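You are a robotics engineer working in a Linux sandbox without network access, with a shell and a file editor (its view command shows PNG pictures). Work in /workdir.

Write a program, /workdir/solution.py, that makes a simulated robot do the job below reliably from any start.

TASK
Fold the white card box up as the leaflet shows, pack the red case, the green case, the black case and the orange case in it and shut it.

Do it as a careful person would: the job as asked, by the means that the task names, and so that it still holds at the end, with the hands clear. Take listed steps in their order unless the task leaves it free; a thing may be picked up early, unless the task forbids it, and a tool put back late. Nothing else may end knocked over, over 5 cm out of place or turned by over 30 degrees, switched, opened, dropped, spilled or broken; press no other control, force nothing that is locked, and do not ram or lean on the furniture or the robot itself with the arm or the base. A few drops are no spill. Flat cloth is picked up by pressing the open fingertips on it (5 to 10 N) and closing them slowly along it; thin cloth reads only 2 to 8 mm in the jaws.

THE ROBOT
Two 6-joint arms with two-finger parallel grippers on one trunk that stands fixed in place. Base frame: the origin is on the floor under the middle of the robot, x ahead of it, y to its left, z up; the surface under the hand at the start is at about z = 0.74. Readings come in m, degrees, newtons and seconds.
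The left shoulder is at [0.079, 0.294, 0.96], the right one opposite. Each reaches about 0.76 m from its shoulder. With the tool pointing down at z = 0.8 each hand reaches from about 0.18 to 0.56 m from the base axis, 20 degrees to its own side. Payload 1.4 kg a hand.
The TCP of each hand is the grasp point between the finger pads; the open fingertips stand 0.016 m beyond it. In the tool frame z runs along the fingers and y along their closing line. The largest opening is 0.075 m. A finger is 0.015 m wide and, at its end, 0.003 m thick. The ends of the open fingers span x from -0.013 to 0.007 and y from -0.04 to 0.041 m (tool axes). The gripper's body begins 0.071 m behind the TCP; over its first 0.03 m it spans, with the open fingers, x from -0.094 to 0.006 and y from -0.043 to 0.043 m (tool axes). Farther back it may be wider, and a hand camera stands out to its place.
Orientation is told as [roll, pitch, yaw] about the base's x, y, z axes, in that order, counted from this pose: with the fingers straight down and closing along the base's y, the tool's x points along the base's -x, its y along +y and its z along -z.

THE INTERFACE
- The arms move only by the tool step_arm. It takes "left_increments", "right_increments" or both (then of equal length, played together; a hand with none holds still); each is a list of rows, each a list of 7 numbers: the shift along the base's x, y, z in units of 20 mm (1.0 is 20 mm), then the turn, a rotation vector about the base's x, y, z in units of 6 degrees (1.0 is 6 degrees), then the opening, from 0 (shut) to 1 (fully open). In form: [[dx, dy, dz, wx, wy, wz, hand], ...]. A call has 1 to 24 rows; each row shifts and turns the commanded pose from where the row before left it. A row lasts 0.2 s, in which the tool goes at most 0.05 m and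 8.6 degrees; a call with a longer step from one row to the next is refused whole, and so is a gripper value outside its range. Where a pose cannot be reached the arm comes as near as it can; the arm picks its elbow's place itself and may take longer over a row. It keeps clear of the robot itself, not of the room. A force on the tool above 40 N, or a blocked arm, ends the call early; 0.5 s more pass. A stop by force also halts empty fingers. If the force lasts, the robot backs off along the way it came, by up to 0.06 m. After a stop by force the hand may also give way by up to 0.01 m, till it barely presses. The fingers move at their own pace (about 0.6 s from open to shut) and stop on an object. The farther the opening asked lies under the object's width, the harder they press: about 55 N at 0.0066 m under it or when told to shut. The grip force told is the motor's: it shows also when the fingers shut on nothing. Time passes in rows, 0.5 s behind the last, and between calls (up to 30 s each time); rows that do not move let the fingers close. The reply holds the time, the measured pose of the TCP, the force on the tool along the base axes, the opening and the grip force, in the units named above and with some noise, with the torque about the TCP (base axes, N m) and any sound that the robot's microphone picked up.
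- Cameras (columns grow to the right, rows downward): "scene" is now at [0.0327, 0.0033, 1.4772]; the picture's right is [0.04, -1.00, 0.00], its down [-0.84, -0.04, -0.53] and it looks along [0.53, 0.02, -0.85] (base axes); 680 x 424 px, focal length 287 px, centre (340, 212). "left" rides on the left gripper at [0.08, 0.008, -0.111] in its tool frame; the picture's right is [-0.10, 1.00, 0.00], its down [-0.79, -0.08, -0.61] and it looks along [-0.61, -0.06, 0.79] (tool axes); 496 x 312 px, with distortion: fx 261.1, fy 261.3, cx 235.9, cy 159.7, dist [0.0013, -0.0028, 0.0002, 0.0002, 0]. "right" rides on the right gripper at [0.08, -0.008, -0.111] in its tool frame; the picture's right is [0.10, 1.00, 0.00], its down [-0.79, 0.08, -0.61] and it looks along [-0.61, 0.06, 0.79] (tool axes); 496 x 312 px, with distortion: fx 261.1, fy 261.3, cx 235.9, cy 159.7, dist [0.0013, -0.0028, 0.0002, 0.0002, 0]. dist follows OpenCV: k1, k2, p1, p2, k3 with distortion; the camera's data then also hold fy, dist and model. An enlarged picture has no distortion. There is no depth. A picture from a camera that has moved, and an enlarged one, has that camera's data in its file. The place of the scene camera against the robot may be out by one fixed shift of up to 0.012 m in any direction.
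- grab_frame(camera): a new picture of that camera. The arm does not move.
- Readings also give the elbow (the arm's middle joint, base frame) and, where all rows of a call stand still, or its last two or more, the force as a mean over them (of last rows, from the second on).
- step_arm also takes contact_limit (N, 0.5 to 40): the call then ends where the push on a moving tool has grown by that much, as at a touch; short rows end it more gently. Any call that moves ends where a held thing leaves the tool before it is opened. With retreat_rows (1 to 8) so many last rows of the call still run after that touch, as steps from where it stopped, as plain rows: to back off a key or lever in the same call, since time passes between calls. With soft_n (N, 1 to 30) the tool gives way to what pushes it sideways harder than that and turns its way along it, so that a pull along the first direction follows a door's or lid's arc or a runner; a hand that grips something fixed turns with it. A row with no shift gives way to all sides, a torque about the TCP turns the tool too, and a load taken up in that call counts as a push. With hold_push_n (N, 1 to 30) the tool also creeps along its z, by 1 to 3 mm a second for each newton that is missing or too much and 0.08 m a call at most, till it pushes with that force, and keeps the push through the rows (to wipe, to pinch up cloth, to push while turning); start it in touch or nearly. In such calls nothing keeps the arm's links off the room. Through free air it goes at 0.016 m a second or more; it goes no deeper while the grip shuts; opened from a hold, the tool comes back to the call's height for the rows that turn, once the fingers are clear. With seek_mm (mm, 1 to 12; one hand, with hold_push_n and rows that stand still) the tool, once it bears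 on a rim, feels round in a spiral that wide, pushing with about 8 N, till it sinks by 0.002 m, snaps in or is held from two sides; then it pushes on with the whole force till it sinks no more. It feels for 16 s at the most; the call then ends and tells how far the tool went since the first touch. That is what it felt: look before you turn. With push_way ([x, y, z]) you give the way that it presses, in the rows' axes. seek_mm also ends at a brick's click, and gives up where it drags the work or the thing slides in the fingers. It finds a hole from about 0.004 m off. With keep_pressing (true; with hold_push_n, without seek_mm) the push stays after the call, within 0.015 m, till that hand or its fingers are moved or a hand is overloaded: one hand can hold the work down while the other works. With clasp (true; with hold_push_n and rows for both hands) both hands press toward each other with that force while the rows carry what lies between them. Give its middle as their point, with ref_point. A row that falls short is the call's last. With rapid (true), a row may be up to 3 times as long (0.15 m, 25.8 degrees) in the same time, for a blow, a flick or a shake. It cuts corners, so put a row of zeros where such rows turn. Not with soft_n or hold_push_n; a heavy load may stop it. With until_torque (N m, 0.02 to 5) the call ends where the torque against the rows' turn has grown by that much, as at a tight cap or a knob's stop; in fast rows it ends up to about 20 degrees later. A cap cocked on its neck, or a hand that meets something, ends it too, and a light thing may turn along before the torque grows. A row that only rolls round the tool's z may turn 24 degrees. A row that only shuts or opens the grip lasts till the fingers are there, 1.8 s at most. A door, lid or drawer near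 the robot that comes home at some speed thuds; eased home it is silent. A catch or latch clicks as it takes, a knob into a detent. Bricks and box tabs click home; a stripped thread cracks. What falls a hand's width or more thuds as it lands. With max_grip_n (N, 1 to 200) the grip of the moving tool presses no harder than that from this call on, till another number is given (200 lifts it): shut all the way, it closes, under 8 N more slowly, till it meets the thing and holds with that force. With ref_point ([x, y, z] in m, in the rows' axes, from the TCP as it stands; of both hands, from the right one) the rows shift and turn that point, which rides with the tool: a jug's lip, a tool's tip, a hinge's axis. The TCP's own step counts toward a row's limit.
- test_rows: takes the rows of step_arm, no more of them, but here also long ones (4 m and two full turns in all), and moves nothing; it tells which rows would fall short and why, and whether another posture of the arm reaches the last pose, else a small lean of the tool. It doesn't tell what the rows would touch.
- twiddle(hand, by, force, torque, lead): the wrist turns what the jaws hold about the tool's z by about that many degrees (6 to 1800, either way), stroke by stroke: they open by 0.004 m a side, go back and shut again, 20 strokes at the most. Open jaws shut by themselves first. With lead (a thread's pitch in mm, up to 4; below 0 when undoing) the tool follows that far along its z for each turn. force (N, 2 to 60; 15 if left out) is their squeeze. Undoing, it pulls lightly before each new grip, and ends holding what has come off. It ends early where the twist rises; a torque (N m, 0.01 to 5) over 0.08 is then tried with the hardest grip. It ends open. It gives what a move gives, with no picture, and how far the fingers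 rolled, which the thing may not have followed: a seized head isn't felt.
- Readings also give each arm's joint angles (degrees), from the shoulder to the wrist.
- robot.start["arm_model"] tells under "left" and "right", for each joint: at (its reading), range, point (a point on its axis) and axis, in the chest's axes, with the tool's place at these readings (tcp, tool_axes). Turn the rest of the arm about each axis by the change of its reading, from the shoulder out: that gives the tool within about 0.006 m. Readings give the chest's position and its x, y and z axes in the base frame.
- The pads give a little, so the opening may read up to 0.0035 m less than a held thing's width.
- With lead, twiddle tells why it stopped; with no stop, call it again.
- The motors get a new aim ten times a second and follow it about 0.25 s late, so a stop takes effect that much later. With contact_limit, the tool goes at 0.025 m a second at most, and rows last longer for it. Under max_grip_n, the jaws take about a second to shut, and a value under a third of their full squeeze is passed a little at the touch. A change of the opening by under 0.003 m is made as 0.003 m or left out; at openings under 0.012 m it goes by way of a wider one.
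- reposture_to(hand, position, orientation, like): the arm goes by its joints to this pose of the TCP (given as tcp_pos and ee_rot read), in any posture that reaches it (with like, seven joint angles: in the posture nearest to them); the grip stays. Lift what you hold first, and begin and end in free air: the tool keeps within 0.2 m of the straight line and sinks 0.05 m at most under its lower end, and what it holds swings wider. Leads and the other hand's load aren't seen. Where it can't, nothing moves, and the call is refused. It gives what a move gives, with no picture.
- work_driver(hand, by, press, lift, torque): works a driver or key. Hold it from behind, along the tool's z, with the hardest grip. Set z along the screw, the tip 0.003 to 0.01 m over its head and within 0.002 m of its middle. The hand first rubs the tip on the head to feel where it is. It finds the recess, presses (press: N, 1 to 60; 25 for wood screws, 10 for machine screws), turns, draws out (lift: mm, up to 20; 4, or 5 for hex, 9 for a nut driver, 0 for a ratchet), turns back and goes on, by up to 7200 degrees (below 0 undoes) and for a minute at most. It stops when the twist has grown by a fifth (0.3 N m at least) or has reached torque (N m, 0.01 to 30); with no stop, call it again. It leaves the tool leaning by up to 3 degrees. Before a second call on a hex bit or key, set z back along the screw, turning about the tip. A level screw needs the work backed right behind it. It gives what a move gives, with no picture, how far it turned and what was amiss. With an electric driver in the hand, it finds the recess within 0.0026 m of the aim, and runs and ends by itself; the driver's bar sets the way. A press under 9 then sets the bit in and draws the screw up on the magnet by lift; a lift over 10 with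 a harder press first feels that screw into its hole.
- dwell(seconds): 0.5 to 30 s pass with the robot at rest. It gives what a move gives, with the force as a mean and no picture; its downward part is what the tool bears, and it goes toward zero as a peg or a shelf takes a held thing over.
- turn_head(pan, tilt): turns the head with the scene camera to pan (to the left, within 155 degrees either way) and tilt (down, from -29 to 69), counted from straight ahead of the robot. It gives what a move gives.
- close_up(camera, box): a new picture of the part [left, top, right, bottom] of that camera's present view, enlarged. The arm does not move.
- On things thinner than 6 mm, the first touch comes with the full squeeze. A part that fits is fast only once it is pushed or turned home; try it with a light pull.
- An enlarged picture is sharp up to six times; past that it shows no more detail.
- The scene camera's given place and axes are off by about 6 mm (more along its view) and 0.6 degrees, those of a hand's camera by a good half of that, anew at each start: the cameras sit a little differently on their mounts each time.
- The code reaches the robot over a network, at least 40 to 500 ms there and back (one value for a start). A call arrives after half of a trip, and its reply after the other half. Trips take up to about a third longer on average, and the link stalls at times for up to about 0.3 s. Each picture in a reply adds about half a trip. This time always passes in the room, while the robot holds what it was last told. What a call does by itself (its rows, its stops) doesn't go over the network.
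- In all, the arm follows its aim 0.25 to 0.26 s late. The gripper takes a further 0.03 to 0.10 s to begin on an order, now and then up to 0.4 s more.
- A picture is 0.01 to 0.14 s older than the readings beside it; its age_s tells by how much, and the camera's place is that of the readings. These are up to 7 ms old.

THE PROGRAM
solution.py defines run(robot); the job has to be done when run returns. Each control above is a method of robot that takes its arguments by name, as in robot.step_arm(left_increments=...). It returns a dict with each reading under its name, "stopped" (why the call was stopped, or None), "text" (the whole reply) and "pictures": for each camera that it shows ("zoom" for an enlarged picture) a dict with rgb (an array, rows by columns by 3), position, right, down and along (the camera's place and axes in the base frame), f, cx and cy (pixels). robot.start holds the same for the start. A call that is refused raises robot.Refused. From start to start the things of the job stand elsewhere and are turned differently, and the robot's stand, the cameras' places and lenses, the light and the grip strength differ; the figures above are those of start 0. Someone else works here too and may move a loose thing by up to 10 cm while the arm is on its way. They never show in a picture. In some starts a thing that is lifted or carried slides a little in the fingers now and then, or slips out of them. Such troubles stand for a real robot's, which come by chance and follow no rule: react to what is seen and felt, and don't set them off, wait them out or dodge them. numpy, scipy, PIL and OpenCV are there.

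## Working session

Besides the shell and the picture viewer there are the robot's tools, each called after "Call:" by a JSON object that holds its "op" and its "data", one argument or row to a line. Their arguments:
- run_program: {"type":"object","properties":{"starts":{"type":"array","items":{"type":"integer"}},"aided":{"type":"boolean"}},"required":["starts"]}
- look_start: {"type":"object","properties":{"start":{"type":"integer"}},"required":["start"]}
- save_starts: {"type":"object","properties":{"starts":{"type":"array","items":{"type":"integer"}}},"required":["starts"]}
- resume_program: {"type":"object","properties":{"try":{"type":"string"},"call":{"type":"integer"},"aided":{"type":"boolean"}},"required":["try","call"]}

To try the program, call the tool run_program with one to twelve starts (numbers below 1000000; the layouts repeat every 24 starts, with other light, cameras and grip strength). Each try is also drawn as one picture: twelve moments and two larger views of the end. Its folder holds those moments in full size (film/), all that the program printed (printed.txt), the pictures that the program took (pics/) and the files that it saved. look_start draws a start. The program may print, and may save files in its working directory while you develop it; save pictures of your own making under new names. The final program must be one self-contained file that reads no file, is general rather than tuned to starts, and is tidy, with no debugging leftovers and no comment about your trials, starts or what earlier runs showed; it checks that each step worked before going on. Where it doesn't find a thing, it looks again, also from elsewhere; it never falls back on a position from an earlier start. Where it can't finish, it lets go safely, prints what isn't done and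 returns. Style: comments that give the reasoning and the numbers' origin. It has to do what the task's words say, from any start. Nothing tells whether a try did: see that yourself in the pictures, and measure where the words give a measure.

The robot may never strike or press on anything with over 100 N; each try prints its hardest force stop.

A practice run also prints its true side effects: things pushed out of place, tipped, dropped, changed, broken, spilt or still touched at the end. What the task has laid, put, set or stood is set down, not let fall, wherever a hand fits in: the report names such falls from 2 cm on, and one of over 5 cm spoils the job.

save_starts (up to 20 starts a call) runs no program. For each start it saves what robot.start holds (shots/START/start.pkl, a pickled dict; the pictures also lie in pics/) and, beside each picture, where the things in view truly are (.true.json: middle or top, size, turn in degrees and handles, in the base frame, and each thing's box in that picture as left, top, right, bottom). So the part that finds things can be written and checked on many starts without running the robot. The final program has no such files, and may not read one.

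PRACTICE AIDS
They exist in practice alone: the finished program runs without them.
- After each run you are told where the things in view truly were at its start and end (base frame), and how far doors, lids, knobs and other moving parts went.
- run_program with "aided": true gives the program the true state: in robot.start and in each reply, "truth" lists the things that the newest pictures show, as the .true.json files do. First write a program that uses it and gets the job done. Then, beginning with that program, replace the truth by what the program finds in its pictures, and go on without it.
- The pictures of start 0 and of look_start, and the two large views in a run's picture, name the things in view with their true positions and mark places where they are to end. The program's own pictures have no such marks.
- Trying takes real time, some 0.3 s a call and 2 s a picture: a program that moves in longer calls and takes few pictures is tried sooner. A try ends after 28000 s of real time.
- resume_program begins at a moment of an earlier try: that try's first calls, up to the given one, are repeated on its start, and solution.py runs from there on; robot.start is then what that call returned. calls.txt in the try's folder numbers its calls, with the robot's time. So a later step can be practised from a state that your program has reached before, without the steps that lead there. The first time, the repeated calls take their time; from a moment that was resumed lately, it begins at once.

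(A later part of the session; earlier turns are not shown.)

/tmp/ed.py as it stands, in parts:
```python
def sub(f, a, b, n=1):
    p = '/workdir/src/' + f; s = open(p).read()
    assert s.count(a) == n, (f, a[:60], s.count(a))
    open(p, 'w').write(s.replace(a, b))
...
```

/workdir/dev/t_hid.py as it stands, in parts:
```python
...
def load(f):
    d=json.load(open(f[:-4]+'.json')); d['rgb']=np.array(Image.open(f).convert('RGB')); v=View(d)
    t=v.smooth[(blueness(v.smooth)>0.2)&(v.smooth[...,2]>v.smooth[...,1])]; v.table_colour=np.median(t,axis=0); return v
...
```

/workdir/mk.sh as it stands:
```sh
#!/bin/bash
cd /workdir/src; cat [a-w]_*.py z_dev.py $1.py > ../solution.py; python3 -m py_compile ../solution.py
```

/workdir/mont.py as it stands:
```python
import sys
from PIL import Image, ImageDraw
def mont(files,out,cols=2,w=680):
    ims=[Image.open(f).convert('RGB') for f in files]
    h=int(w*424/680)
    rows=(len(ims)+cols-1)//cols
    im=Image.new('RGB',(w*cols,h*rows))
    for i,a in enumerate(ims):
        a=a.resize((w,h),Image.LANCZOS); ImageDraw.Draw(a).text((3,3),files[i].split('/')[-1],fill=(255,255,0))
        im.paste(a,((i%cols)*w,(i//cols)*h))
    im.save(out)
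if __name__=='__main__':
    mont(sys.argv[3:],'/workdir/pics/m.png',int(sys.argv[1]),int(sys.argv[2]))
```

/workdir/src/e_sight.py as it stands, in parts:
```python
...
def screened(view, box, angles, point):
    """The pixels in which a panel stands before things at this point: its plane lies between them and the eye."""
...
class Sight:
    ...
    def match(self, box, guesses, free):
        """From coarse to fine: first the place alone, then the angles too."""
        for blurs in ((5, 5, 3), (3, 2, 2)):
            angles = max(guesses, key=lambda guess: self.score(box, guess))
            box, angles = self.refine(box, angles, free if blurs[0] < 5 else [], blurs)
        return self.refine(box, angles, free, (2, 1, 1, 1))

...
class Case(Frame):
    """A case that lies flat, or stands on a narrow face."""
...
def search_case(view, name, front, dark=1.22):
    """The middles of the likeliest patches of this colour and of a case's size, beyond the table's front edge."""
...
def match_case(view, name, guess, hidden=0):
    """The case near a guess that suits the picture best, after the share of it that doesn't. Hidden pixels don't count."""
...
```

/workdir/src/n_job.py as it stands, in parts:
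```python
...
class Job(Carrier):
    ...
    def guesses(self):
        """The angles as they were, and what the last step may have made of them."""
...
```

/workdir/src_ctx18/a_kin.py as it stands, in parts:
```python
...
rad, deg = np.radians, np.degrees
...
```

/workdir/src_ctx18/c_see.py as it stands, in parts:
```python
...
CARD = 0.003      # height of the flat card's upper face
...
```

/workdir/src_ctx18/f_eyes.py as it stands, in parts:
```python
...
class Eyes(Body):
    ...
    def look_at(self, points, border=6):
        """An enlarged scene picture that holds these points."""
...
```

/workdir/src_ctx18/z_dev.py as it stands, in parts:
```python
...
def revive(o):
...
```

```bash
cd /workdir && cat src/m_carry.py
```

```text
# ---------------------------------------------------------------- moving the box and the cases

# Places for the cases in the box frame: clear of the flap, which comes down behind the front wall.
SLOTS = list(product((0.029, -0.02), (0.03, -0.03)))
GRIP = np.array([0, 0, 0.007])      # the fingers' end on a case: a little below its middle


def riding(frame, grip, lift=0.0, gap=None):
    """The waypoint of a grip that is given in a frame."""
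    return Way(frame(grip.p) + [0, 0, lift], frame.R @ grip.R, grip.gap if gap is None else gap, grip.push)


def footprint(angles):
    """Points on the edges of the box's panels and within them, in the box frame."""
    return np.vstack([folded(name, np.vstack([rim, (rim + rim.mean(0)) / 2]), angles) for name, rim in EDGES.items()])


def distances(places, points):
    """How far each place is from the nearest of the points, seen from above."""
    places = np.atleast_2d(places)[:, :2]
    return KDTree(points[:, :2]).query(places)[0] if len(points) else np.ones(len(places))


def gap_between(*cases):
    """The gap between two cases, seen from above; less than 0 where they overlap."""
    gaps = []
    for one, another in (cases, cases[::-1]):
        own, beside = one.local(one.corners)[:, :2], one.local(another.corners)[:, :2]
        gaps += [*(beside.min(0) - own.max(0)), *(own.min(0) - beside.max(0))]
    return max(gaps)


class Carrier(Closer):
    """Slides the box to where the hands can work on it, and carries the cases."""

    def clearance(self, place):
        """How far the box would be from other things, from the robot's plate, and from tipping off the table."""
        points = place(extent(self.angles))
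        return min(self.around.clearance(points).min(), points[:, 0].min() - 0.15, place.x - self.around.front - 0.03)

    def box_grips(self):
        """Grips (cost, wall, waypoint in the box frame): 22 mm deep on a standing side, or else
        with the open fingertips pressed on the floor, where they hold better than the table does."""
        standing = [name for name in SIDES if self.angles[name] > 55]
        for name, upright, yaw, pitch in product(standing, (False, True), (0, 180), (0, 15, -15, -30)):
            s, lean = side_of(name), 0 if upright else 90 - self.angles[name]
            point = (0, s * (0.0865 + 0.02 * np.sin(rad(lean))), 0.021)
            gap = min(0.045 + 0.06 * np.cos(rad(self.angles[name] + lean)), GAP)    # room for a top that leans out
            R = rot_x(rad(-s * lean)) @ from_angles(0, pitch, yaw)
            yield 1e-4 * abs(pitch) + 0.002 * upright, name, Way(point, R, gap)
        for yaw, pitch in product(range(0, 360, 45), (0, -20)) if not standing else ():
            yield 1e-4 * abs(pitch), "floor", tool_at([0, 0, CARD], from_angles(0, pitch, yaw), 0.07, push=(0, 0, -12))

    def plan_carry(self, target):
        """Hand, grip and places on the way to target; only a part of the way, if no grip lasts for all of it."""
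        least, grips, options = min(0.01, self.clearance(self.box) - 0.003), [], []
        for (cost, wall, grip), hand in product(self.box_grips(), HANDS):
            ways = [riding(self.box, grip.moved(-back * grip.R[:, 2])) for back in (0, 0.03)]
            grips.append((min(self.room(hand, ways, self.obstacles([wall])), 0.012), cost, hand, grip))
        for lead in (1, 2, 0.5):    # shift and turn together, shift first, or turn first
            path = [self.box.toward(target, t ** (1 / lead), t ** lead) for t in np.linspace(0, 1, 13)]
            for margin, cost, hand, grip in grips if min(map(self.clearance, path)) > least else ():
                part = []
                for place in path:
                    room = min(margin, self.room(hand, [riding(place, grip)], self.around.points))
                    if room <= 0:
                        break
                    margin, part = room, part + [place]
                # Less than half of the way isn't worth a grip.
                options.append((len(part) - 5.5 + margin - cost - 0.001 * (lead != 1), hand, grip, part))
        return best_of(options)

    def carry(self, hand, grip, path):
        self.fly({hand: riding(self.box, grip.moved(-0.03 * grip.R[:, 2]))})
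        self.settle([hand])
        self.check_box()
        self.move({hand: riding(self.box, grip).moved(0, 0, 0)}, step=0.008)
        if grip.push.any():
            self.move({hand: [riding(place, grip) for place in path]}, step=0.006, spin=2.0)
            self.let_go(hand)
        else:
            self.move({hand: Way(gap=0.0)}, rest=4, max_grip_n=20)
            if self.arm[hand].gap < CARD / 3:
                raise Trouble("the fingers missed the side wall")
            ways = [riding(place, grip, 0.004, 0.0) for place in path] + [riding(path[-1], grip, 0, 0.0)]
            self.move({hand: ways}, step=0.01, spin=3.0, carrying=True)
            self.move({hand: Way(gap=grip.gap)}, rest=2)
        self.note_box(path[-1])

    def note_box(self, place):
        """The box has a new place, and the packed cases have gone along with it."""
        for name in filter(self.packed, SHARES):
            case = self.cases[name]
            x, y, _ = place(self.box.local(case.origin))
            self.cases[name] = Case(x, y, case.yaw + place.yaw - self.box.yaw, CARD, case.standing)
        self.box = place

    def in_box(self, case):
        return (abs(self.box.local(case.origin)[:2]) < PANELS["floor"].outline[:, :2].max(0)).all()

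    def packed(self, name):
        """Is the case in the box, clear of where the flap (u = -49 mm) and the wings (v = 81 mm) come down?"""
        if name not in self.cases:
            return False
        u, v, _ = self.box.local(self.cases[name].corners).T
        return u.min() > -0.047 and u.max() < 0.061 and abs(v).max() < 0.076

    def off_slot(self, name):
        return distances(self.box.local(self.cases[name].origin), np.array(SLOTS))[0]

    def unpacked(self):
        """The cases still to be packed.

        One that has fallen in, or may lean on a better placed one, is laid anew, but three times at most.
        """
        done = []
        for name in sorted(filter(self.packed, SHARES), key=self.off_slot):
            free = all(gap_between(self.cases[name], self.cases[better]) > 0.002 for better in done)
            if (free and name not in self.lifted) or self.tries[name] > 3:
                done.append(name)
        return [name for name in SHARES if name not in done]

    def case_points(self, leave):
        return np.vstack([NOTHING] + [case.rim() for name, case in self.cases.items() if name != leave])

    def plan_case(self, name, places, yaws):
        """Hand, grip and last waypoint that bring a case to one of the places (cost, point), turned to one of the yaws."""
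        points, grips, options = np.vstack([self.obstacles(), self.case_points(name)]), {}, []
        # The fingers turn a case square to themselves, so they may stand askew by 20 degrees if they open wider.
        # Little play round the case is the last choice. These are skew, play and cost.
        styles, standing = ((0, 0.022, 0), (20, 0.032, 0.004), (-20, 0.032, 0.004), (0, 0.012, 0.008)), self.cases[name].standing
        # A pitched hand reaches farther, but its camera has a flat view and places the case less surely.
        for hand, quarter, (skew, play, cost), pitch in product(HANDS, range(0, 360, 90), styles, (0, -15, -30, -42, 15)):
            # A standing case is taken by its upper half, above any flat neighbour.
            width = CASE_HEIGHT if standing and quarter % 180 else CASE
            grip = Way(GRIP + [0, 0, 0.017 * standing], from_angles(0, pitch, quarter + skew), width + play)
            way = riding(self.cases[name], grip)
            # The hand's camera may find the case some millimetres farther off.
            farther = way.moved(0.01, -0.005 * SIDE[hand], 0.02)
            margin = min(self.room(hand, [way, way.moved(0, 0, 0.02)], points), self.room(hand, [farther]),
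                         finger_room(way, points, GAP), 0.01)   # no wall may be pinched along with the case
            if margin > 0:
                grips.setdefault((hand, pitch), []).append((margin - cost - 2e-4 * abs(pitch), grip, way))
        for (hand, pitch), (cost, point), yaw in product(grips, places, yaws):
            end = Way(point + GRIP, from_angles(0, pitch, yaw), 0.05)
            margin = min(self.room(hand, [end, end.moved(0, 0, 0.04)], points), 0.008)
            for score, grip, way in grips[hand, pitch] if margin > 0 else ():
                spin = np.linalg.norm(turn_vector(end.R @ way.R.T))
                options.append((1 + score + margin - cost - 0.001 * spin, hand, grip, way, end))
        admits = lru_cache(None)(self.admits)
        for _, hand, grip, way, end in ranked(options)[:300]:
            if admits(hand, way) and admits(hand, end):
                return hand, grip, end
        raise Trouble("there is no room for the hands")

    def admits(self, hand, way):
        """Would the robot let the hand come down to this waypoint, even if it lay 4 mm nearer to its trunk?"""
        above = self.drawn_in(hand, way.moved(0, 0, 0.06))
        return bool(self.flight({hand: above}, {hand: dense([above, way.moved(-0.004, 0, 0)], 0.02)}, 2))

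    def watch(self, hand, name, case, within, share):
        """A fresh sight of a case that a hand is closing in on."""
        view = self.look(hand)
        hidden = screened(view, self.box, self.angles, case.corners.mean(0))
        seen = see_again(view, name, case, share, hidden) or fit_case(self.look_at(case.corners, 8), name, case)
        log('   seen', name, seen and ((seen.origin - case.origin)[:2] * 1000).round(1))  #dev
        if seen is None or abs(wrap(seen.yaw - case.yaw)) > 0.25 or np.linalg.norm(seen.origin - case.origin) > within:
            raise Trouble(f"the {name} case has been moved")
        return seen

    def pick(self, name, hand, grip):
        """Close in on a case by sight and grip it."""
        share = -1 if self.in_box(self.cases[name]) else 0.3   # from close by, a wall may hide all of it
        case = self.cases.pop(name)
        self.fly({hand: self.drawn_in(hand, riding(case, grip, 0.06))})
        case = self.watch(hand, name, case, 0.015, max(share, 0.1))
        self.move({hand: riding(case, grip, 0.02)})
        self.settle([hand])
        case = self.watch(hand, name, case, 0.008, share)
        self.move({hand: riding(case, grip)}, step=0.008)
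        self.watch(hand, name, case, 0.008, share)
        self.move({hand: Way(gap=0.0)}, rest=4, max_grip_n=20)
        if not (CASE_HEIGHT if case.standing else CASE) - 0.006 < self.arm[hand].gap < CASE + 0.004:
            raise Trouble(f"the fingers missed the {name} case")
        return case

    def move_case(self, name, hand, grip, end):
        """Carry a case no higher than it takes to clear what lies on the way."""
        arm, case = self.arm[hand], self.pick(name, hand, grip)
        self.lifted.add(name)
        height = arm.pose()[0][2] - case.origin[2]      # of the fingers' end above the case's underside
        yaw = np.arctan2(end.R[1, 1], end.R[0, 1]) + np.pi / 2 * (arm.gap > 0.03)
        start, points = arm.goal, np.vstack([self.obstacles(), self.case_points(name)])
        ways = dense([Way(w.p, w.R, 0.0) for w in [start] + self.swing(hand, start, end)], 0.015)
        for way in ways:
            near = points[np.linalg.norm(points[:, :2] - way.p[:2], axis=1) < 0.055]
            least = 0.08 if self.around.clearance(way.p)[0] < 0.03 else 0.005    # thin posts don't show their height
            way.p[2] = near[:, 2].max(initial=TABLE + least) + 0.012 + height
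        self.move({hand: [self.drawn_in(hand, way) for way in ways]}, step=0.018, carrying=True)
        log('   came', (arm.miss() * 1000).round(), deg(arm.q - arm.q_aim), 'droop', deg(arm.droop))  #dev
        self.settle([hand])

        # The case may sit off the fingers' middle, or have slid there: the hand makes up for that.
        along = np.cross(end.R[:, 1], [0, 0, 1])
        top = arm.pose()[0] + [0, 0, CASE_HEIGHT - height]
        off = 0 if case.standing else off_middle(self.look(hand), name, top, along)
        log('   in hand', round(off * 1000, 1), 'height', round(height * 1000, 1), 'pitch', round(deg(np.arcsin(end.R[2, 0]))), 'miss', (arm.miss() * 1000).round())  #dev
        self.lower(hand, end.p - GRIP, height, -off * along, points)
        self.lifted.remove(name)
        self.move({hand: Way(gap=end.gap)}, rest=2)
        self.move({hand: self.drawn_in(hand, arm.goal.moved(0, 0, 0.04))})
        self.cases[name] = Case(*end.p[:2], yaw, end.p[2] - GRIP[2] - TABLE, case.standing)

    def lower(self, hand, place, height, shift, points):
        """Bring a held case down on a place till it bears, with the fingers' end that high above it and shifted.

        A case that rests too high has met one of the points, and goes down again farther from that.
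        """
        arm, down, above = self.arm[hand], place + [0, 0, height], self.arm[hand].goal
        for _ in range(4):
            down = down + shift
            ways = [self.drawn_in(hand, above), self.drawn_in(hand, above.moved(shift)), Way(down), Way(push=(0, 0, -2))]
            self.move({hand: ways}, step=0.006, carrying=True)
            log('   down miss', (arm.miss() * 1000).round(), deg(arm.q - arm.q_aim), arm.way, arm.force)  #dev
            high = arm.miss()[2]
            if high < CASE_HEIGHT / 2:
                return
            away = place + [0, 0, high] - points
            shift = 0.009 * unit(away[np.linalg.norm(away * [1, 1, 2], axis=1).argmin()] * [1, 1, 0])
            above = arm.goal.moved(0, 0, high + 0.006)

    def free_slots(self, name):
        """The slots (cost, point) that the other cases leave for this one; near and roomy ones cost least."""
        free = []
        for point in (self.box(u, v, CARD) for u, v in SLOTS):
            laid = Case(*point[:2], self.box.yaw)
            gap = min([gap_between(laid, case) for case in self.cases.values() if case is not self.cases[name]] + [0.008])
            if gap > 0:
                free.append((0.01 * np.linalg.norm(point - self.cases[name].origin) - 0.5 * gap, point))
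        return free

    def pack(self, name):
        """Lay a case in a free slot; if no one grip serves for that, bring it within easier reach first.

        If no slot is free, another case takes up two of them, and that one is packed anew.
        """
        if not self.free_slots(name):
            name = max((inside for inside in SHARES if inside != name and self.in_box(self.cases[inside])), key=self.off_slot)
        self.tries[name] += 1
        try:
            plan = self.plan_case(name, self.free_slots(name), deg(self.box.yaw) + np.array([0, 180]))
        except Trouble:
            self.set_aside(name, NOTHING, NOTHING)
        else:
            self.move_case(name, *plan)

    def set_aside(self, name, busy, later):
        """Put a case down within easy reach, clear of the busy points and if possible of those needed later."""
        x, y = np.arange(self.around.front + 0.04, 0.66, 0.015), np.arange(-0.45, 0.45, 0.015)
        grid, others = np.array(list(product(x, y, [TABLE]))), self.case_points(name)
        busy = np.vstack([busy, self.box(footprint(self.angles))])
        clear = np.min([self.around.clearance(grid), distances(grid, busy) - 0.015, distances(grid, others)], axis=0)
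        # An upright hand works best 0.26 to 0.46 m from its shoulder.
        reach = np.hypot(grid[:, 0] - 0.06, abs(grid[:, 1]) - 0.3)
        cost = (0.05 * np.linalg.norm(grid - self.cases[name].origin, axis=1) + 0.4 * np.maximum(abs(reach - 0.36) - 0.1, 0)
                - 0.6 * np.minimum(clear, 0.06) - 0.5 * np.minimum(distances(grid, later), 0.065))
        for end in (self.cases[name].origin, self.box.origin):   # the ways there and back should not lead over other things
            over = np.mean([self.around.clearance(points) < 0.03 for points in np.linspace(grid, end, 20)], axis=0)
            cost += over * np.linalg.norm(grid - end, axis=1)
        order = [i for i in np.argsort(cost) if clear[i] > 0.04]
        for first in range(0, min(len(order), 240), 24):
            try:
                plan = self.plan_case(name, [(cost[i], grid[i]) for i in order[first:first + 24:3]], range(0, 360, 45))
            except Trouble:
                continue
            log('  aside', name, plan[0], plan[2].p)  #dev
            return self.move_case(name, *plan)
        self.draw_near(name)

    def draw_near(self, name):
        """A case that can't be gripped where it lies is raked nearer, with the shut fingers laid over its far edge."""
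        case, options = self.cases.pop(name), []
        points = np.vstack([self.obstacles(), self.case_points(name)])
        taken = np.vstack([points, self.box(footprint(self.angles))])
        # The flatter the hand, the farther it reaches. Where even that is too short, friction on the top is all there is.
        pitches, rolls, overs = (25, 45, 52, 58), (0, 60, -60, 90, -90, 105, -105), (0.016, 0.011, 0.006, -0.01)
        for hand, pitch, roll, veer, over in product(HANDS, pitches, rolls, (0, 35, -35, 70, -70), overs):
            facing = rot_z(np.arctan2(case.y - 0.3 * SIDE[hand], case.x - 0.06))
            R, pull = facing @ from_angles(0, -pitch, 0) @ rot_z(rad(roll)), facing @ rot_z(rad(veer)) @ [-1, 0, 0]
            edge = case.corners[:4].mean(0) - pull * CASE / 2 / abs(pull @ case.R).max()
            way = tool_at(edge - over * pull - [0, 0, max(over, 0) / 2], R, push=(0, 0, -3))
            ways = [way.moved(0, 0, 0.03), way, Way(way.p + 0.07 * pull, R, 0.0, way.push + 1.5 * pull)]
            track = case.origin + np.outer([0.035, 0.07], pull)
            free = min(distances(track, taken).min() - 0.03, self.on_table(track[1]) - 0.02)
            margin = min(self.room(hand, ways, points, 0.012), free, 0.003)
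            options.append((margin * np.cos(rad(veer)) ** 2 * (1 + 60 * over - (pitch + abs(roll) / 3) / 400), hand, ways))
        hand, ways = self.reach(options)
        log('  draw', hand, ways[1].p, ways[1].R[:, 2], ways[1].R[:, 0], (ways[1].p - case.origin) * 1000, self.arm[hand].miss() * 1000); self.move({hand: ways[1]}, step=0.005); log(self.arm[hand].miss() * 1000); snap(self, hand)  #dev
        self.move({hand: ways[1:]}, step=0.004)
        self.move({hand: [Way(), self.drawn_in(hand, ways[2].toward(ways[0], 0.25).moved(0, 0, 0.015))]}, step=0.006)
```

```bash
cd /workdir && cat src/n_job.py; cat src/x4.py; cat src/z_dev.py
```

```text
# ---------------------------------------------------------------- the job

# The leaflet's steps, each with the angle at which its panel must rest before the next one works.
FOLDS = {"left side": 62, "right side": 62,
         "left front ear": 66, "right front ear": 66, "left back ear": 85, "right back ear": 85,
         "wall top": 25, "front wall": 80, "right wing": 87, "left wing": 87, "flap": 33}
WALL = ("front wall", "wall top", "inner wall")
# Yaw, pitch, roll and height of the left hand for views of the blank: every wrist joint gets turned.
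LOOKS = [(-30, -10, 0, .10), (0, -5, 22, .12), (20, -22, -10, .11), (-45, -25, -15, .13),
         (-85, -10, 0, .11), (-70, -5, 25, .13), (-40, 12, 0, .12)]


class Job(Carrier):
    """Look, do the first step that is still undone, and look again."""

    def __init__(self, robot):
        super().__init__(robot)
        self.calibrated = False
        self.loose = set()      # panels that have been worked on and may stand at any angle
        self.last = None        # the step whose outcome has yet to be seen

    def views(self):
        """The head's view of the table; then, while something is missing, the hands' views from above it."""
        yield self.overview
        yield self.look("scene")
        for hand in HANDS:
            self.fly({hand: Way((0.33, 0.2 * SIDE[hand], 0.95), from_angles(0, 10, 0), GAP)})
            view = self.look(hand)
            self.park()
            yield view

    def look_at_blank(self, hand):
        """Views of the flat blank from several poses of a hand, and of its fingertips."""
        s, middle, shots, tips = SIDE[hand], self.box(0.03, 0, 0), [], []
        for yaw, pitch, roll, height in LOOKS:
            R = from_angles(s * roll, pitch, s * yaw)
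            sight = R @ self.mount[hand][1] @ unit([0, -0.2, 1])
            way = Way(middle + sight * (height + 0.12) / sight[2] - R @ self.mount[hand][0], R, GAP)
            # A pose out of reach is drawn toward the shoulder, and one too near the trunk is moved ahead.
            directions = unit([0.06 - way.p[0], 0.3 * s - way.p[1], 0]), unit([1, 0, 0])
            shifts = [k * 0.02 * direction for k in range(7) for direction in directions]
            way = next((w for w in map(way.moved, shifts) if self.room(hand, [w], self.obstacles()) > 0.012), None)
            paths = way and self.flight({hand: way}, tries=2)
            if paths:
                self.travel(paths)
                view = fit_camera(self.look(hand), self.box)
                if view:
                    shots.append((hand, self.arm[hand].q, view))
                    found = self.see_fingertips(hand, view, self.box) if len(tips) < 3 else None
                    tips += [] if found is None else [found]
        self.park()
        return shots, tips

    def level_head(self):
        """The blank's size and shape in the picture tell the head camera's true height and tilt."""
        self.scene_error = np.zeros(6)
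        box = search_box(self.look("scene"), self.angles)
        view = self.look_at(box(extent(self.angles)), 12)
        fitted = fit_camera(view, Sight(view).fit(box, [self.angles], [])[0])
        if fitted:
            self.scene_error = np.r_[0, 0, fitted.place[2] - view.place[2], turn_vector(fitted.axes @ view.axes.T)]

    def calibrate(self):
        """The blank's known outline serves as a target for all three cameras, and so for both arms."""
        self.robot.turn_head(pan=0, tilt=60)
        self.walls = table_ends(self.look("scene"))
        self.park()
        self.level_head()
        self.look("scene")
        self.see_box()
        self.around = Surroundings(self.overview, self.box, self.angles, [])
        outline = self.box(extent(self.angles))
        scene = self.look_at(outline, 10)
        (left, left_tips), (right, right_tips) = map(self.look_at_blank, HANDS)
        before, after = fit_camera(scene, self.box), fit_camera(self.look_at(outline, 10), self.box)
        if not (before and after) or abs(after.pixel(outline) - before.pixel(outline)).max() > 2:
            raise Trouble("the blank has been moved")
        if min(len(left), len(right)) < 3:
            raise Trouble("the hands get too few views of the blank")
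        self.box = self.solve_calibration(left + right, {"left": left_tips, "right": right_tips}, scene, before, self.box)
        self.walls, self.calibrated = table_ends(self.look("scene")), True

    def guesses(self):
        """The angles as they were, and what the last step may have made of them."""
        changes = []
        if self.last in ("wall top", "front wall", "tabs"):
            stages = (6, 0, 0), (25, 10, 3), (45, 5, 0), (25, 45, 5), (40, 55, 25), (54, 75, 45), (62, 55, 38), (75, 70, 25)
            sides = dict.fromkeys(SIDES, min(76, *(self.angles[name] for name in SIDES)))   # unlocked, they lean out
            changes = [dict(zip(WALL, stage), **sides) for stage in stages] + [LOCKED]
        elif self.last == "lid":
            stages = (0, 0), (25, 0), (46, 0), (46, 30), (50, 45), (70, 55), (85, 70), (88, 82), (88, 93)
            changes = [{"back wall": wall, "lid": lid, "flap": 85 if wall + lid > 150 else min(self.angles["flap"], 60)}
                       for wall, lid in stages]
        elif self.last in PANELS:
            changes = [{self.last: angle} for angle in range(0, 111, 12)]
        return [self.angles] + [{**self.angles, **change} for change in changes]

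    def see_box(self):
        """Fit the box's place and angles to a close view; if it isn't there, search one view after another."""
        guesses, box, views = self.guesses(), self.box, self.views()
        for _ in range(5):
            if box is not None:
                sight = Sight(self.look_at(box(np.vstack([extent(guess) for guess in guesses])), 12))
                box, angles = sight.fit(box, guesses, sorted(self.loose))
                showing, beyond = sight.misfit(box, angles)
                keep(self, sight.view, box, angles, showing, beyond)  #dev
                if showing < 1.0 and beyond < 4 and sight.view.inside(sight.view.pixel(box(extent(angles))), 0).all():
                    self.note_box(box)
                    self.angles, self.last = angles, None
                    return
            view = next(views, None)
            if view is None:
                break
            box = search_box(view, self.angles if box is None else angles)
        raise Trouble("the box is not to be seen")

    def case_at(self, name, point, limit):
        """A close look at a patch of the case's colour. Gives the case, flat or standing, if its misfit is under the limit."""
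        on_card = distances(point, self.box(footprint(self.angles)))[0] < 0.02 and abs(self.box.local(point)[1]) < 0.08
        guesses = [Case(*point[:2], 0, CARD * on_card, standing) for standing in (False, True)]
        view = self.look_at(guesses[0].corners, 12)
        hidden = screened(view, self.box, self.angles, guesses[0].corners.mean(0))
        (as_flat, flat), (as_standing, standing) = (match_case(view, name, guess, hidden) for guess in guesses)
        # Half hidden, a standing case looks like a flat one that reaches under the wall.
        cramped = distances(flat.origin, self.box(standing_edges(self.angles)))[0] < CASE / 2 - 0.003
        if as_standing < limit and (cramped or as_standing < 0.7 * as_flat or as_flat >= limit):
            return standing
        return flat if as_flat < limit else None

    def patches(self, name):
        """Where the case's colour shows, view by view, and the misfit to allow there.

        The box gets a close and lenient look: a case that has slipped may lie in its shade or lean on a wall.
        """
        for view in self.views():
            yield search_case(view, name, self.around.front), CLEAN_FIT
            if view is self.overview:
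                close = self.look_at(self.box(extent(self.angles)), 20)
                yield search_case(close, name, self.around.front, 0.85), 2 * CLEAN_FIT

    def see_case(self, name):
        """Confirm a case at its last place, or else search one view after another for its colour."""
        known = self.cases.pop(name, None)
        for points, limit in self.patches(name):
            seen = known
            if known and distances(known.origin, points)[0] > 0.005:
                seen = see_again(self.look_at(known.corners, 12), name, known, 0.65)
            for point in points:
                seen = seen or self.case_at(name, point, limit)
            if seen:
                self.cases[name] = seen
                return
        raise Trouble(f"the {name} case is not to be seen")

    def survey(self):
        """With the hands out of the way, see the box, the cases and all else on the table anew."""
        self.park()
        self.look("scene")
        self.see_box()
        if self.angles["front wall"] > FOLDS["front wall"]:
            self.angles.update(LOCKED)
            self.loose -= LOCKED.keys()
        if self.tries["lid"] == 0:
            for name in SHARES:
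                self.see_case(name)
        self.around = Surroundings(self.overview, self.box, self.angles, self.cases.values())

    def undone(self):
        """The steps that are left, in order. After two tries a panel may rest 8 degrees short."""
        if self.angles["back wall"] + self.angles["lid"] >= 175:    # only a lid whose flap is tucked in stays level
            return []
        # The wall top's two creases are so close that only their sum is seen well.
        angles = {**self.angles, "wall top": self.angles["wall top"] + self.angles["inner wall"]}
        folds = [name for name, angle in FOLDS.items()
                 if angles[name] < angle - 8 * (self.tries[name] >= 2 and name not in WALL)]
        if self.angles["front wall"] > 40:      # from here on, the rising wall takes the front ears along
            folds = [name for name in folds if "front ear" not in name]
        if "front wall" not in folds and not self.clicked and self.tries["tabs"] < 3:
            folds.insert(0, "tabs")
        return folds * (self.tries["lid"] == 0) + self.unpacked() + ["lid"]

    def methods(self, step):
        """How a step is planned, and how it is done."""
        if step == "wall top":
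            return lambda _: self.plan_fold("front wall"), self.kink
        if step in ("front wall", "tabs"):
            return lambda _: self.plan_roll("front wall"), self.seat_tabs if step == "tabs" else self.roll
        if step == "lid":
            return lambda _: self.plan_lid(), self.close_lid
        return (self.plan_ear, self.fold_ear) if "ear" in step else (self.plan_fold, self.fold)

    def stations(self):
        """Where the box is best worked on: lengthwise for sides and ears, then crosswise with its lid to the left."""
        lengthwise = Frame(0.41, 0, 0) if abs(self.box.yaw) < np.pi / 2 else Frame(0.43, 0, np.pi)
        return lengthwise, Frame(np.clip(self.around.front + 0.15, 0.36, 0.42), 0.02, np.pi / 2)

    def places(self, step):
        """Places for the box, the best first. Its present one wins if it is nearly as good."""
        lengthwise, crosswise = self.stations()
        if step in ("wall top", "front wall", "tabs", "lid"):
            best = crosswise
        elif self.tries["wall top"] == 0 and max(self.angles[name] for name in SIDES) > 55:
            best = lengthwise
        else:
            best = self.box
        shifts = list(product(np.arange(-0.06, 0.13, 0.02), np.arange(-0.09, 0.1, 0.03), rad([0, 12, -12, 25, -25])))
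        grid = [Frame(f.x + dx, f.y + dy, f.yaw + spin) for f in (lengthwise, crosswise) for dx, dy, spin in shifts]
        places = [(best.distance(place), place) for place in grid if place.distance(self.box) > 0.015]
        for _, place in sorted(places + [(best.distance(self.box) - 0.035, self.box)], key=lambda option: option[0]):
            if place is self.box or self.clearance(place) > 0.02:
                yield place

    def plan_step(self, step):
        """The step, its plan, and how to bring the box to the place for it (None if it is there)."""
        here = self.box
        steps = [name for name in self.undone() if name in SIDES] if step in SIDES else [step]
        for place in list(self.places(step)):
            for step in steps:
                self.box, self.wary = place, 0.003 * (place is not here)
                try:
                    plan = self.methods(step)[0](step)
                    self.box, self.wary = here, 0.0
                    return step, plan, None if place is here else self.plan_carry(place)
                except Trouble:
                    continue
                finally:
                    self.box, self.wary = here, 0.0
        raise Trouble(f"there is no place where the hands get at the {step}")

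    def advance(self, step):
        """One action toward a step: clear a case away, slide the box, or do the step itself."""
        if step in SHARES:
            return self.pack(step)
        if step == "lid" and self.angles["back wall"] + self.angles["lid"] > 158:     # the flap is in, but not home
            self.tries[step] += 1
            self.last = step
            return self.press_lid()
        if self.tries[step] == 0:
            self.used.clear()
        step, plan, carry = self.plan_step(step)
        low = [w.p + s * w.R[:, 1] * w.gap / 2 for w in plan.work for s in (-1, 0, 1)]
        low = np.array([p for p in low if p[2] < TABLE + 0.022]).reshape(-1, 3)
        swept = np.vstack([place(footprint(self.angles)) for place in (carry[2] if carry else [self.box])])
        for name, case in self.cases.items():
            # A case's corners lie 27 mm from its middle.
            to_fingers, to_box = distances(case.origin, low)[0], distances(case.origin, swept)[0]
            in_the_way = to_fingers < 0.048 or to_box < (0.04 if carry else 0.018)
            if in_the_way and not (self.packed(name) and self.angles["front wall"] == 90):
                later = np.vstack([place(footprint({}) * 1.2) for place in self.stations()[bool(self.tries["wall top"]):]])
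                return self.set_aside(name, np.vstack([low, swept]), later)
        if carry:
            log('  carry', carry[0], carry[2][-1], len(carry[2]))  #dev
            return self.carry(*carry)
        self.tries[step] += 1
        self.used[plan.tool.key] += 1
        self.last = step
        self.loose |= set(WALL if step in WALL + ("tabs",) else ("back wall", "lid") if step == "lid" else [step])
        self.methods(step)[1](plan)

    def recover(self):
        """Stop pushing, set down what is held, open the fingers unless they are empty, and draw back."""
        for hand, arm in self.arm.items():
            if arm.goal.p[2] > TABLE + 0.17:
                continue
            moves = [(Way(*arm.pose(), 0 if arm.laden else arm.goal.gap), {})]
            if arm.laden:
                moves.append((Way([*arm.pose()[0][:2], TABLE + 0.008]), {"contact_limit": 6}))
            for way, options in moves + [(Way(gap=GAP * (arm.gap > CARD / 3)), {"rest": 2})]:
                with suppress(Trouble):
                    self.move({hand: way}, step=0.006, **options)
            with suppress(Trouble):
                self.move({hand: arm.goal.moved(-0.02 * arm.goal.R[:, 2] + [0, 0, 0.01])}, step=0.006)

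    def work(self):
        """Step by step, till all is done. The 16 steps and the moves between them come to about 25 actions."""
        troubles = 0
        for _ in range(90):
            try:
                if not self.calibrated:
                    self.calibrate()
                self.survey()
                steps = self.undone()
                report(self, steps)  #dev
                if not steps:
                    return
                if self.tries[steps[0]] >= 8:
                    break
                self.advance(steps[0])
            except Trouble as trouble:
                troubles += 1
                if troubles > 15:
                    raise
                print("Trying again:", trouble)
                self.recover()
        raise Trouble("more tries bring no progress")


def run(robot):
    job = Job(robot)
    try:
        job.work()
        print("The box is folded, packed and shut.")
    except (Trouble, robot.Refused) as trouble:
        print(f"Giving up: {trouble}. Not done: {', '.join(job.undone())}.")
        job.recover()
        with suppress(Trouble):
            job.park()
PEEK = ('back wall',)
RNG = None; DROPS = Counter(); MOST = 1
_move_case = Job.move_case; _move = Job.move
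def move_case(j, name, hand, grip, end):
    j.dropping = name if j.angles['front wall'] == 90 and DROPS[name] < MOST else None
    t = [o for o in j.robot.truth or [] if o['name'] == name + ' case']
    log('  MOVE', name, hand, 'from', (j.box.local(j.cases[name].origin) * 1000).round(), 'standing' * j.cases[name].standing, 'to', (j.box.local(end.p) * 1000).round(), 'gripR', Rotation.from_matrix(grip.R @ DOWN).as_euler('xyz', degrees=True).round())
    try: return _move_case(j, name, hand, grip, end)
    finally: j.dropping = None
def move(j, paths, step=0.015, **k):
    if getattr(j, 'dropping', None) and k.get('carrying') and step == 0.018:
        (h, ways), = paths.items()
        near = [i for i, w in enumerate(ways) if np.linalg.norm(j.box.local(w.p)[:2]) < 0.19] or [len(ways) // 2]
        i = int(RNG.choice(near)); DROPS[j.dropping] += 1
        _move(j, {h: ways[:i + 1]}, step=step, **k)
        log('  DROP', j.dropping, (j.box.local(ways[i].p) * 1000).round())
        _move(j, {h: Way(gap=0.055)}, rest=3)
        raise Trouble('practice drop')
    return _move(j, paths, step=step, **k)
Job.move_case = move_case; Job.move = move
_survey = Job.survey
def survey(j):
    try: _survey(j)
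    finally:
        if j.angles['front wall'] == 90 and DROPS:
            j.look_at(j.box(extent(j.angles)), 25)
            for n in SHARES:
                t = [o for o in j.robot.truth or [] if o['name'] == n + ' case']; c = j.cases.get(n)
                if t and (c is None or np.linalg.norm(c.corners.mean(0) - t[0]['centre']) > 0.005 or t[0].get('tilt', 0) > 3):
                    log('   TRUE', n, (j.box.local(t[0]['centre']) * 1000).round(), 'tilt', t[0].get('tilt'), 'seen', c and (j.box.local(c.corners.mean(0)) * 1000).round())
Job.survey = survey
def run(robot):
    global RNG
    RNG = np.random.default_rng(int(abs(robot.start['left_tcp_pos'][0] * 1e4 + robot.start['pictures']['scene']['rgb'].sum()) % 100000))
    _run(Tap(robot))

import pickle, glob, sys, time
from PIL import Image
np.set_printoptions(precision=2, suppress=True, linewidth=200)
PEEK = ()
class Tap:
    def __init__(s, robot, n=0):
        s._r = robot; s.n = n; s.start = robot.start; s.Refused = robot.Refused; s.truth = robot.start.get('truth'); s.t = 0
    def __getattr__(s, name):
        f = getattr(s._r, name)
        def g(**k):
            s.n += 1
            r = f(**k)
            if r.get('pictures'): s.truth = r.get('truth')
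            s.t = r.get('time', s.t)
            for line in r.get('text', '').split('\n'):
                if 'heard' in line or 'click' in line: log('   <<', s.n, name, line[:100])
            return r
        return g
def checkpoint(j, name):
    d = {k: v for k, v in j.__dict__.items() if k not in ('robot', 'crease', 'reply')}
    pickle.dump((j.robot.n, plainify(d)), open(f'ck_{name}.pkl', 'wb'))
def plainify(o):
    if type(o).__name__ in ('Arm', 'Way', 'Frame', 'Case', 'View', 'Surroundings'): return {'__c': type(o).__name__, 'd': plainify({k: v for k, v in o.__dict__.items() if k != 'smooth'})}
    if type(o) is dict: return {k: plainify(v) for k, v in o.items()}
    if isinstance(o, (list, tuple)): return type(o)(plainify(v) for v in o)
    return o
def revive(o):
    if type(o) is dict and '__c' in o:
        c = globals()[o['__c']]; x = c.__new__(c); x.__dict__.update(revive(o['d']))
        if o['__c'] == 'View': x.smooth = cv2.GaussianBlur(x.rgb.astype(np.float32), (0, 0), 0.7)
        if o['__c'] == 'Frame': x.__dict__.setdefault('base', 0.)
        return x
    if type(o) is dict: return {k: revive(v) for k, v in o.items()}
    if isinstance(o, (list, tuple)): return type(o)(revive(v) for v in o)
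    return o
def restore(robot, run, name):
    n, d = pickle.load(open(glob.glob(f'/workdir/runs/{run}*/ck_{name}.pkl')[0], 'rb'))
    j = Job.__new__(Job); j.robot = Tap(robot, n); j.__dict__.update(revive(d)); j.__dict__.setdefault('table_colour', {c: 255 * TABLE_COLOUR for c in HANDS + ('scene',)}); j.__dict__.setdefault('adrift', set()); j.__dict__.setdefault('firmness', 1.0); j.__dict__.setdefault('used', Counter()); j.__dict__.setdefault('calibrated', True); j.__dict__.setdefault('clicked', j.angles['front wall'] == 90)
    j.cases = {k: c if isinstance(c, Case) else Case(c.x, c.y, c.yaw, c.base) for k, c in j.cases.items()}
    for a in j.arm.values(): a.__dict__.setdefault('laden', False)
    if 'walls' not in j.__dict__: j.walls = table_ends(j.overview)
    log('walls', j.walls)
    return j
def snap(j, what):
    j.q = getattr(j, 'q', 0) + 1
    Image.fromarray((j.look(what) if isinstance(what, str) else j.look_at(what, 20)).rgb).save(f'q{j.q:02d}.png')
TRUE = {n: 'white card box ' + n.replace('wing', 'lid wing').replace('flap', 'lid flap') for n in PANELS}
def true_box(t):
    b = [o for o in t if o['name'] == 'white card box'][0]
    yaw = rad(b['yaw'] + 90); P = []; Q = []
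    for n in ('left side', 'right side', 'front wall', 'back wall'):
        for o in t:
            if o['name'] == TRUE[n]: P.append(PANELS[n][1][:2]); Q.append(o['pivot'][:2])
    P = np.array(P + [[0, 0]]); Q = np.array(Q + [b['centre'][:2]])
    f = least_squares(lambda x: np.r_[(P @ rot_z(x[2])[:2, :2].T + x[:2] - Q).ravel(), (x[2] - yaw) * .06], [*b['centre'][:2], yaw]).x
    return Frame(*f), b['tilt']
def short(n): return ''.join(w[0] for w in n.split()) if ' ' in n else n
def true_angles(j): return {n: o['now'] for n in PANELS for o in j.robot.truth or [] if o['name'] == TRUE[n] and 'now' in o}
def log(*a):
    with open('log.txt', 'a') as f: print(*a, file=f)
def trace(j, c, level=1):
    if level == 2: c = j.crease
    a = j.arm[c.hand]
    log('    ' * level, short(c.name), c.hand[0], (np.array(c.finger(a)) * 1000).round(), 'miss', (a.miss() @ c.site.R * 1000).round(), 'sh', round(c.shift * 1000, 1), round(c.table * 1000, 1), 'push', (a.goal.push @ c.site.R)[::2].round(1), 'gap', round(a.gap * 1000, 1))
def peek(j, name):
    if PEEK is not True and not any(p in name for p in PEEK): return
    j.k = getattr(j, 'k', 0) + 1
    v = j.look_at(j.box(PANELS[name][1] + np.array([[.07, .07, 0], [-.07, -.07, .05]])), 0); Image.fromarray(v.rgb).save(f'p{j.k:02d}.png')
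    log('        peek', j.k, ' '.join(f"{short(n)}={a:.0f}" for n, a in true_angles(j).items() if abs(a) > .5))
Body.peek = peek; Body.trace = trace
def keep(j, v, box, angles, *misfit):
    j.s = getattr(j, 's', 0) + 1
    Image.fromarray(v.rgb).save(f's{j.s:02d}.png')
    pickle.dump(plainify(dict(view=v, box=box, angles=angles, truth=j.robot.truth, prior=(j.box, j.guesses(), sorted(j.loose)))), open(f's{j.s:02d}.pkl', 'wb'))
    t = true_angles(j); e = ''
    if any(o['name'] == 'white card box' for o in j.robot.truth or []):
        b = true_box(j.robot.truth)[0]; e = np.array([(box.x - b.x) * 1000, (box.y - b.y) * 1000, deg(wrap(box.yaw - b.yaw))]).round(1)
    log(f' s{j.s}', box, e, np.round(misfit, 2), ' '.join(f"{short(n)}={angles[n]:.0f}" + (f"/{t[n]:.0f}" if n in t and abs(t[n] - angles[n]) > 2.5 else '') for n in PANELS if angles[n] and n in j.loose or abs(t.get(n, 0) - angles[n]) > 4))
class Stop(Exception): pass
STOP = None
def report(j, steps):
    j.p = getattr(j, 'p', 0) + 1
    checkpoint(j, j.p)
    log(f'P{j.p} call {j.robot.n} t {j.robot.t:.0f} cpu {time.process_time():.0f}:', steps[:1], j.tries[steps[0]] if steps else '')
    if STOP and STOP(j, steps): raise Stop()
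_print = print
def print(*a, **k):
    _print(*a, **k)
    if 'file' not in k: log('!!', *a)
_run = run
def wall(j, tag=''):
    j.look_at(j.box(PANELS['wall top'][1] + np.array([[.05, .05, 0], [-.05, -.05, .05]])), 0)
    t = true_angles(j); a = [t.get(n, np.nan) for n in WALL]
    log('        wall', tag, a, 'edge', round(1000 * folded('inner wall', np.array([[-.1515, 0, 0]]), dict(zip(WALL, a)))[0, 2], 1))
def stop_info(j, stop):
    a, b = (j.balls(h, Way(*j.arm[h].pose(), j.arm[h].gap)) for h in HANDS)
    d = np.linalg.norm(a[0][0][:, None] - b[0][0], axis=2) - a[1][:, None] - b[1]
    log('   near', [(*map(int, np.unravel_index(k, d.shape)), round(d.flat[k] * 1000)) for k in np.argsort(d.ravel())[:3]], [(j.box.local(j.arm[h].pose()[0]) * 1000).round() for h in HANDS])
    if 'blocked' in stop or 'force' in stop:
        snap(j, np.vstack([a[0][0][:10], b[0][0][:10]])); snap(j, 'left'); snap(j, 'right')
```

```bash
cd /workdir && cat dev/t_hid.py; echo ------; cat dev/t_hid3.py; cat dev/ed.py; cat src/x0.py
```

```text
import sys, os, json, glob, numpy as np
os.makedirs('/tmp/fk',exist_ok=True); os.chdir('/tmp/fk'); sys.path.insert(0,'/workdir')
import solution as S
from solution import *
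S.log=lambda *a: sys.stdout.write(' '.join(map(str,a))+'\n') if os.environ.get('V') else None
def load(f):
    d=json.load(open(f[:-4]+'.json')); d['rgb']=np.array(Image.open(f).convert('RGB')); v=View(d)
    t=v.smooth[(blueness(v.smooth)>0.2)&(v.smooth[...,2]>v.smooth[...,1])]; v.table_colour=np.median(t,axis=0); return v
if __name__=='__main__':
    for d in sorted(glob.glob('/workdir/runs/149_*')+glob.glob('/workdir/runs/150_*')):
        f=sorted(glob.glob(d+'/pics/*_scene.png'),key=lambda f:int(os.path.basename(f).split('_')[0]))[-2]
        v=load(f); o=[]
        for n in SHARES:
            p=search_case(v,n,0.25); o.append(f"{n} {[tuple(np.round(q[:2],3).tolist()) for q in p if abs(q[0]-.39)<.1 and abs(q[1]-.02)<.1]}/{len(p)}")
        sys.stdout.write(d[-4:]+' '+' '.join(o)+'\n')
------
import sys; sys.path.insert(0,'/workdir/dev')
from t_hid import *
P='/workdir/runs/150_start1033/pics/'
ang={**dict.fromkeys(PANELS,0.),**LOCKED,'left back ear':89,'right back ear':89,'left wing':92,'right wing':92,'flap':45}
v=load(P+'827_zoom.png'); box,ang=Sight(v).fit(Frame(.393,-.036,np.pi),[ang],[])
sys.stdout.write(str(box)+'\n')
v=load(P+'832_zoom.png')
flat,st=(Case(.493,-.008,0,0,w) for w in (False,True))
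h=screened(v,box,ang,flat.corners.mean(0))
for g in (flat,st): c=fit_case(v,'orange',g,h); sys.stdout.write(str(c)+'\n')
im=v.rgb.copy(); im[h>0]=im[h>0]*[1,.5,1]; Image.fromarray(im).save('/workdir/pics/hid.png')
def sub(f, a, b, n=1):
    p = '/workdir/src/' + f; s = open(p).read()
    assert s.count(a) == n, (f, a[:60], s.count(a))
    open(p, 'w').write(s.replace(a, b))
def between(f, a, b, new):
    p = '/workdir/src/' + f; s = open(p).read()
    i = s.index(a); k = s.index(b, i) if b else len(s)
    open(p, 'w').write(s[:i] + new + s[k:])
PEEK = ('front wall', 'back wall')
def run(robot):
    _run(Tap(robot))
```

```bash
cd /workdir && python3 mont.py 3 500 runs/151_start2/pics/642_zoom.png runs/151_start2/pics/643_zoom.png runs/151_start2/pics/644_zoom.png
```

```text
(no output)
```

View /workdir/pics/m.png

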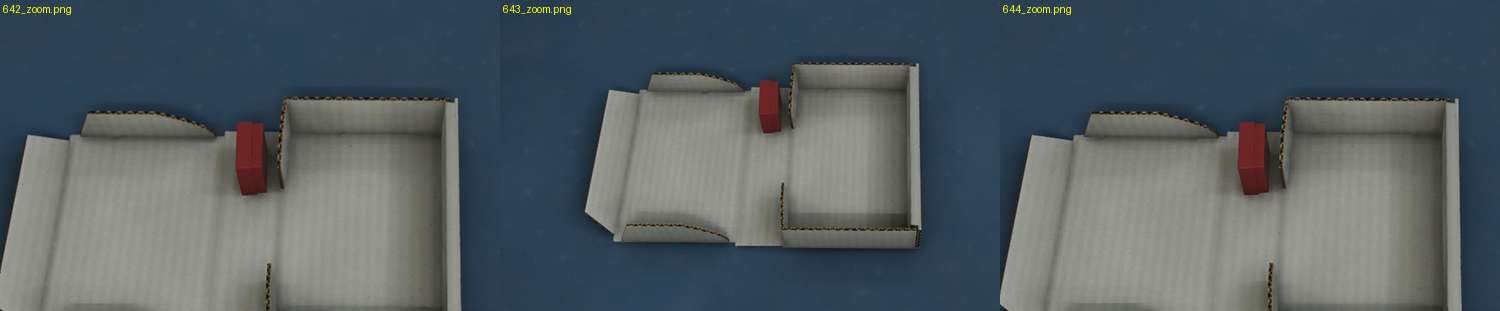

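```bash
cd /workdir && ./mk.sh x0 && cat > dev/t_hid4.py <<'E'
import sys; sys.path.insert(0,'/workdir/dev')
from t_hid import *
P='/workdir/runs/151_start2/'
d=revive(pickle.load(open(P+'s17.pkl','rb'))); box,ang=d['box'],d['angles']
for k in (642,643,644):
    v=load(P+f'pics/{k}_zoom.png')
    pts=search_case(v,'red',0.25); sys.stdout.write(f'{k} {pts*1000}\n')
    for p in pts[:1]:
        for st,yaw in ((0,0),(1,0),(1,np.pi/2)):
            g=Case(*p[:2],yaw,CARD,bool(st))
            for h in (0,screened(v,box,ang,g.corners.mean(0))):
                w,c=match_case(v,'red',g,h); sys.stdout.write(f'   {st} {yaw:.1f} {np.sum(h)>0} {w:.2f} {c}\n')
E
python3 dev/t_hid4.py
```

```text
642 [[475. 112. 740.]]
   0 0.0 False 0.53 (0.4749, 0.1107, 37.6)
   0 0.0 True 0.50 (0.4756, 0.1011, 4.7)
   1 0.0 False 0.15 (0.4680, 0.1093, -84.4)
   1 0.0 True 0.64 (0.4689, 0.0996, 6.5)
   1 1.6 False 0.15 (0.4680, 0.1093, 95.6)
   1 1.6 True 0.15 (0.4680, 0.1093, 95.6)
643 [[475. 112. 740.]]
   0 0.0 False 0.53 (0.4743, 0.1108, 38.4)
   0 0.0 True 0.48 (0.4755, 0.1010, 4.9)
   1 0.0 False 0.15 (0.4681, 0.1093, -83.7)
   1 0.0 True 0.61 (0.4686, 0.0993, 5.5)
   1 1.6 False 0.15 (0.4682, 0.1093, 96.1)
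   1 1.6 True 0.15 (0.4682, 0.1093, 96.1)
644 [[475. 112. 740.]]
   0 0.0 False 0.52 (0.4747, 0.1107, 39.7)
   0 0.0 True 0.51 (0.4755, 0.1010, 4.4)
   1 0.0 False 0.15 (0.4680, 0.1093, -83.9)
   1 0.0 True 0.63 (0.4689, 0.0993, 4.1)
   1 1.6 False 0.15 (0.4680, 0.1093, 96.1)
   1 1.6 True 0.15 (0.4680, 0.1093, 96.1)
```

```bash
cd /workdir && cat > /tmp/e1.py <<'E'
import sys; sys.path.insert(0,'/workdir/dev')
from ed import *
sub('n_job.py','''        guesses = [Case(*point[:2], 0, CARD * on_card, standing) for standing in (False, True)]
        view = self.look_at(guesses[0].corners, 12)
        hidden = screened(view, self.box, self.angles, guesses[0].corners.mean(0))
        (as_flat, flat), (as_standing, standing) = (match_case(view, name, guess, hidden) for guess in guesses)
''','''        guesses = [Case(*point[:2], rad(yaw), CARD * on_card, standing) for yaw, standing in ((0, False), (0, True), (90, True))]
        view = self.look_at(guesses[0].corners, 12)
        hidden = screened(view, self.box, self.angles, guesses[0].corners.mean(0))
        (as_flat, flat), *others = (match_case(view, name, guess, hidden) for guess in guesses)
        as_standing, standing = min(others, key=lambda match: match[0])
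''')
sub('z_dev.py',"j.__dict__.setdefault('adrift', set());","j.__dict__.setdefault('adrift', set()); j.__dict__.setdefault('lifted', set());")
E
python3 /tmp/e1.py && ./mk.sh x4
```

```text
(no output)
```

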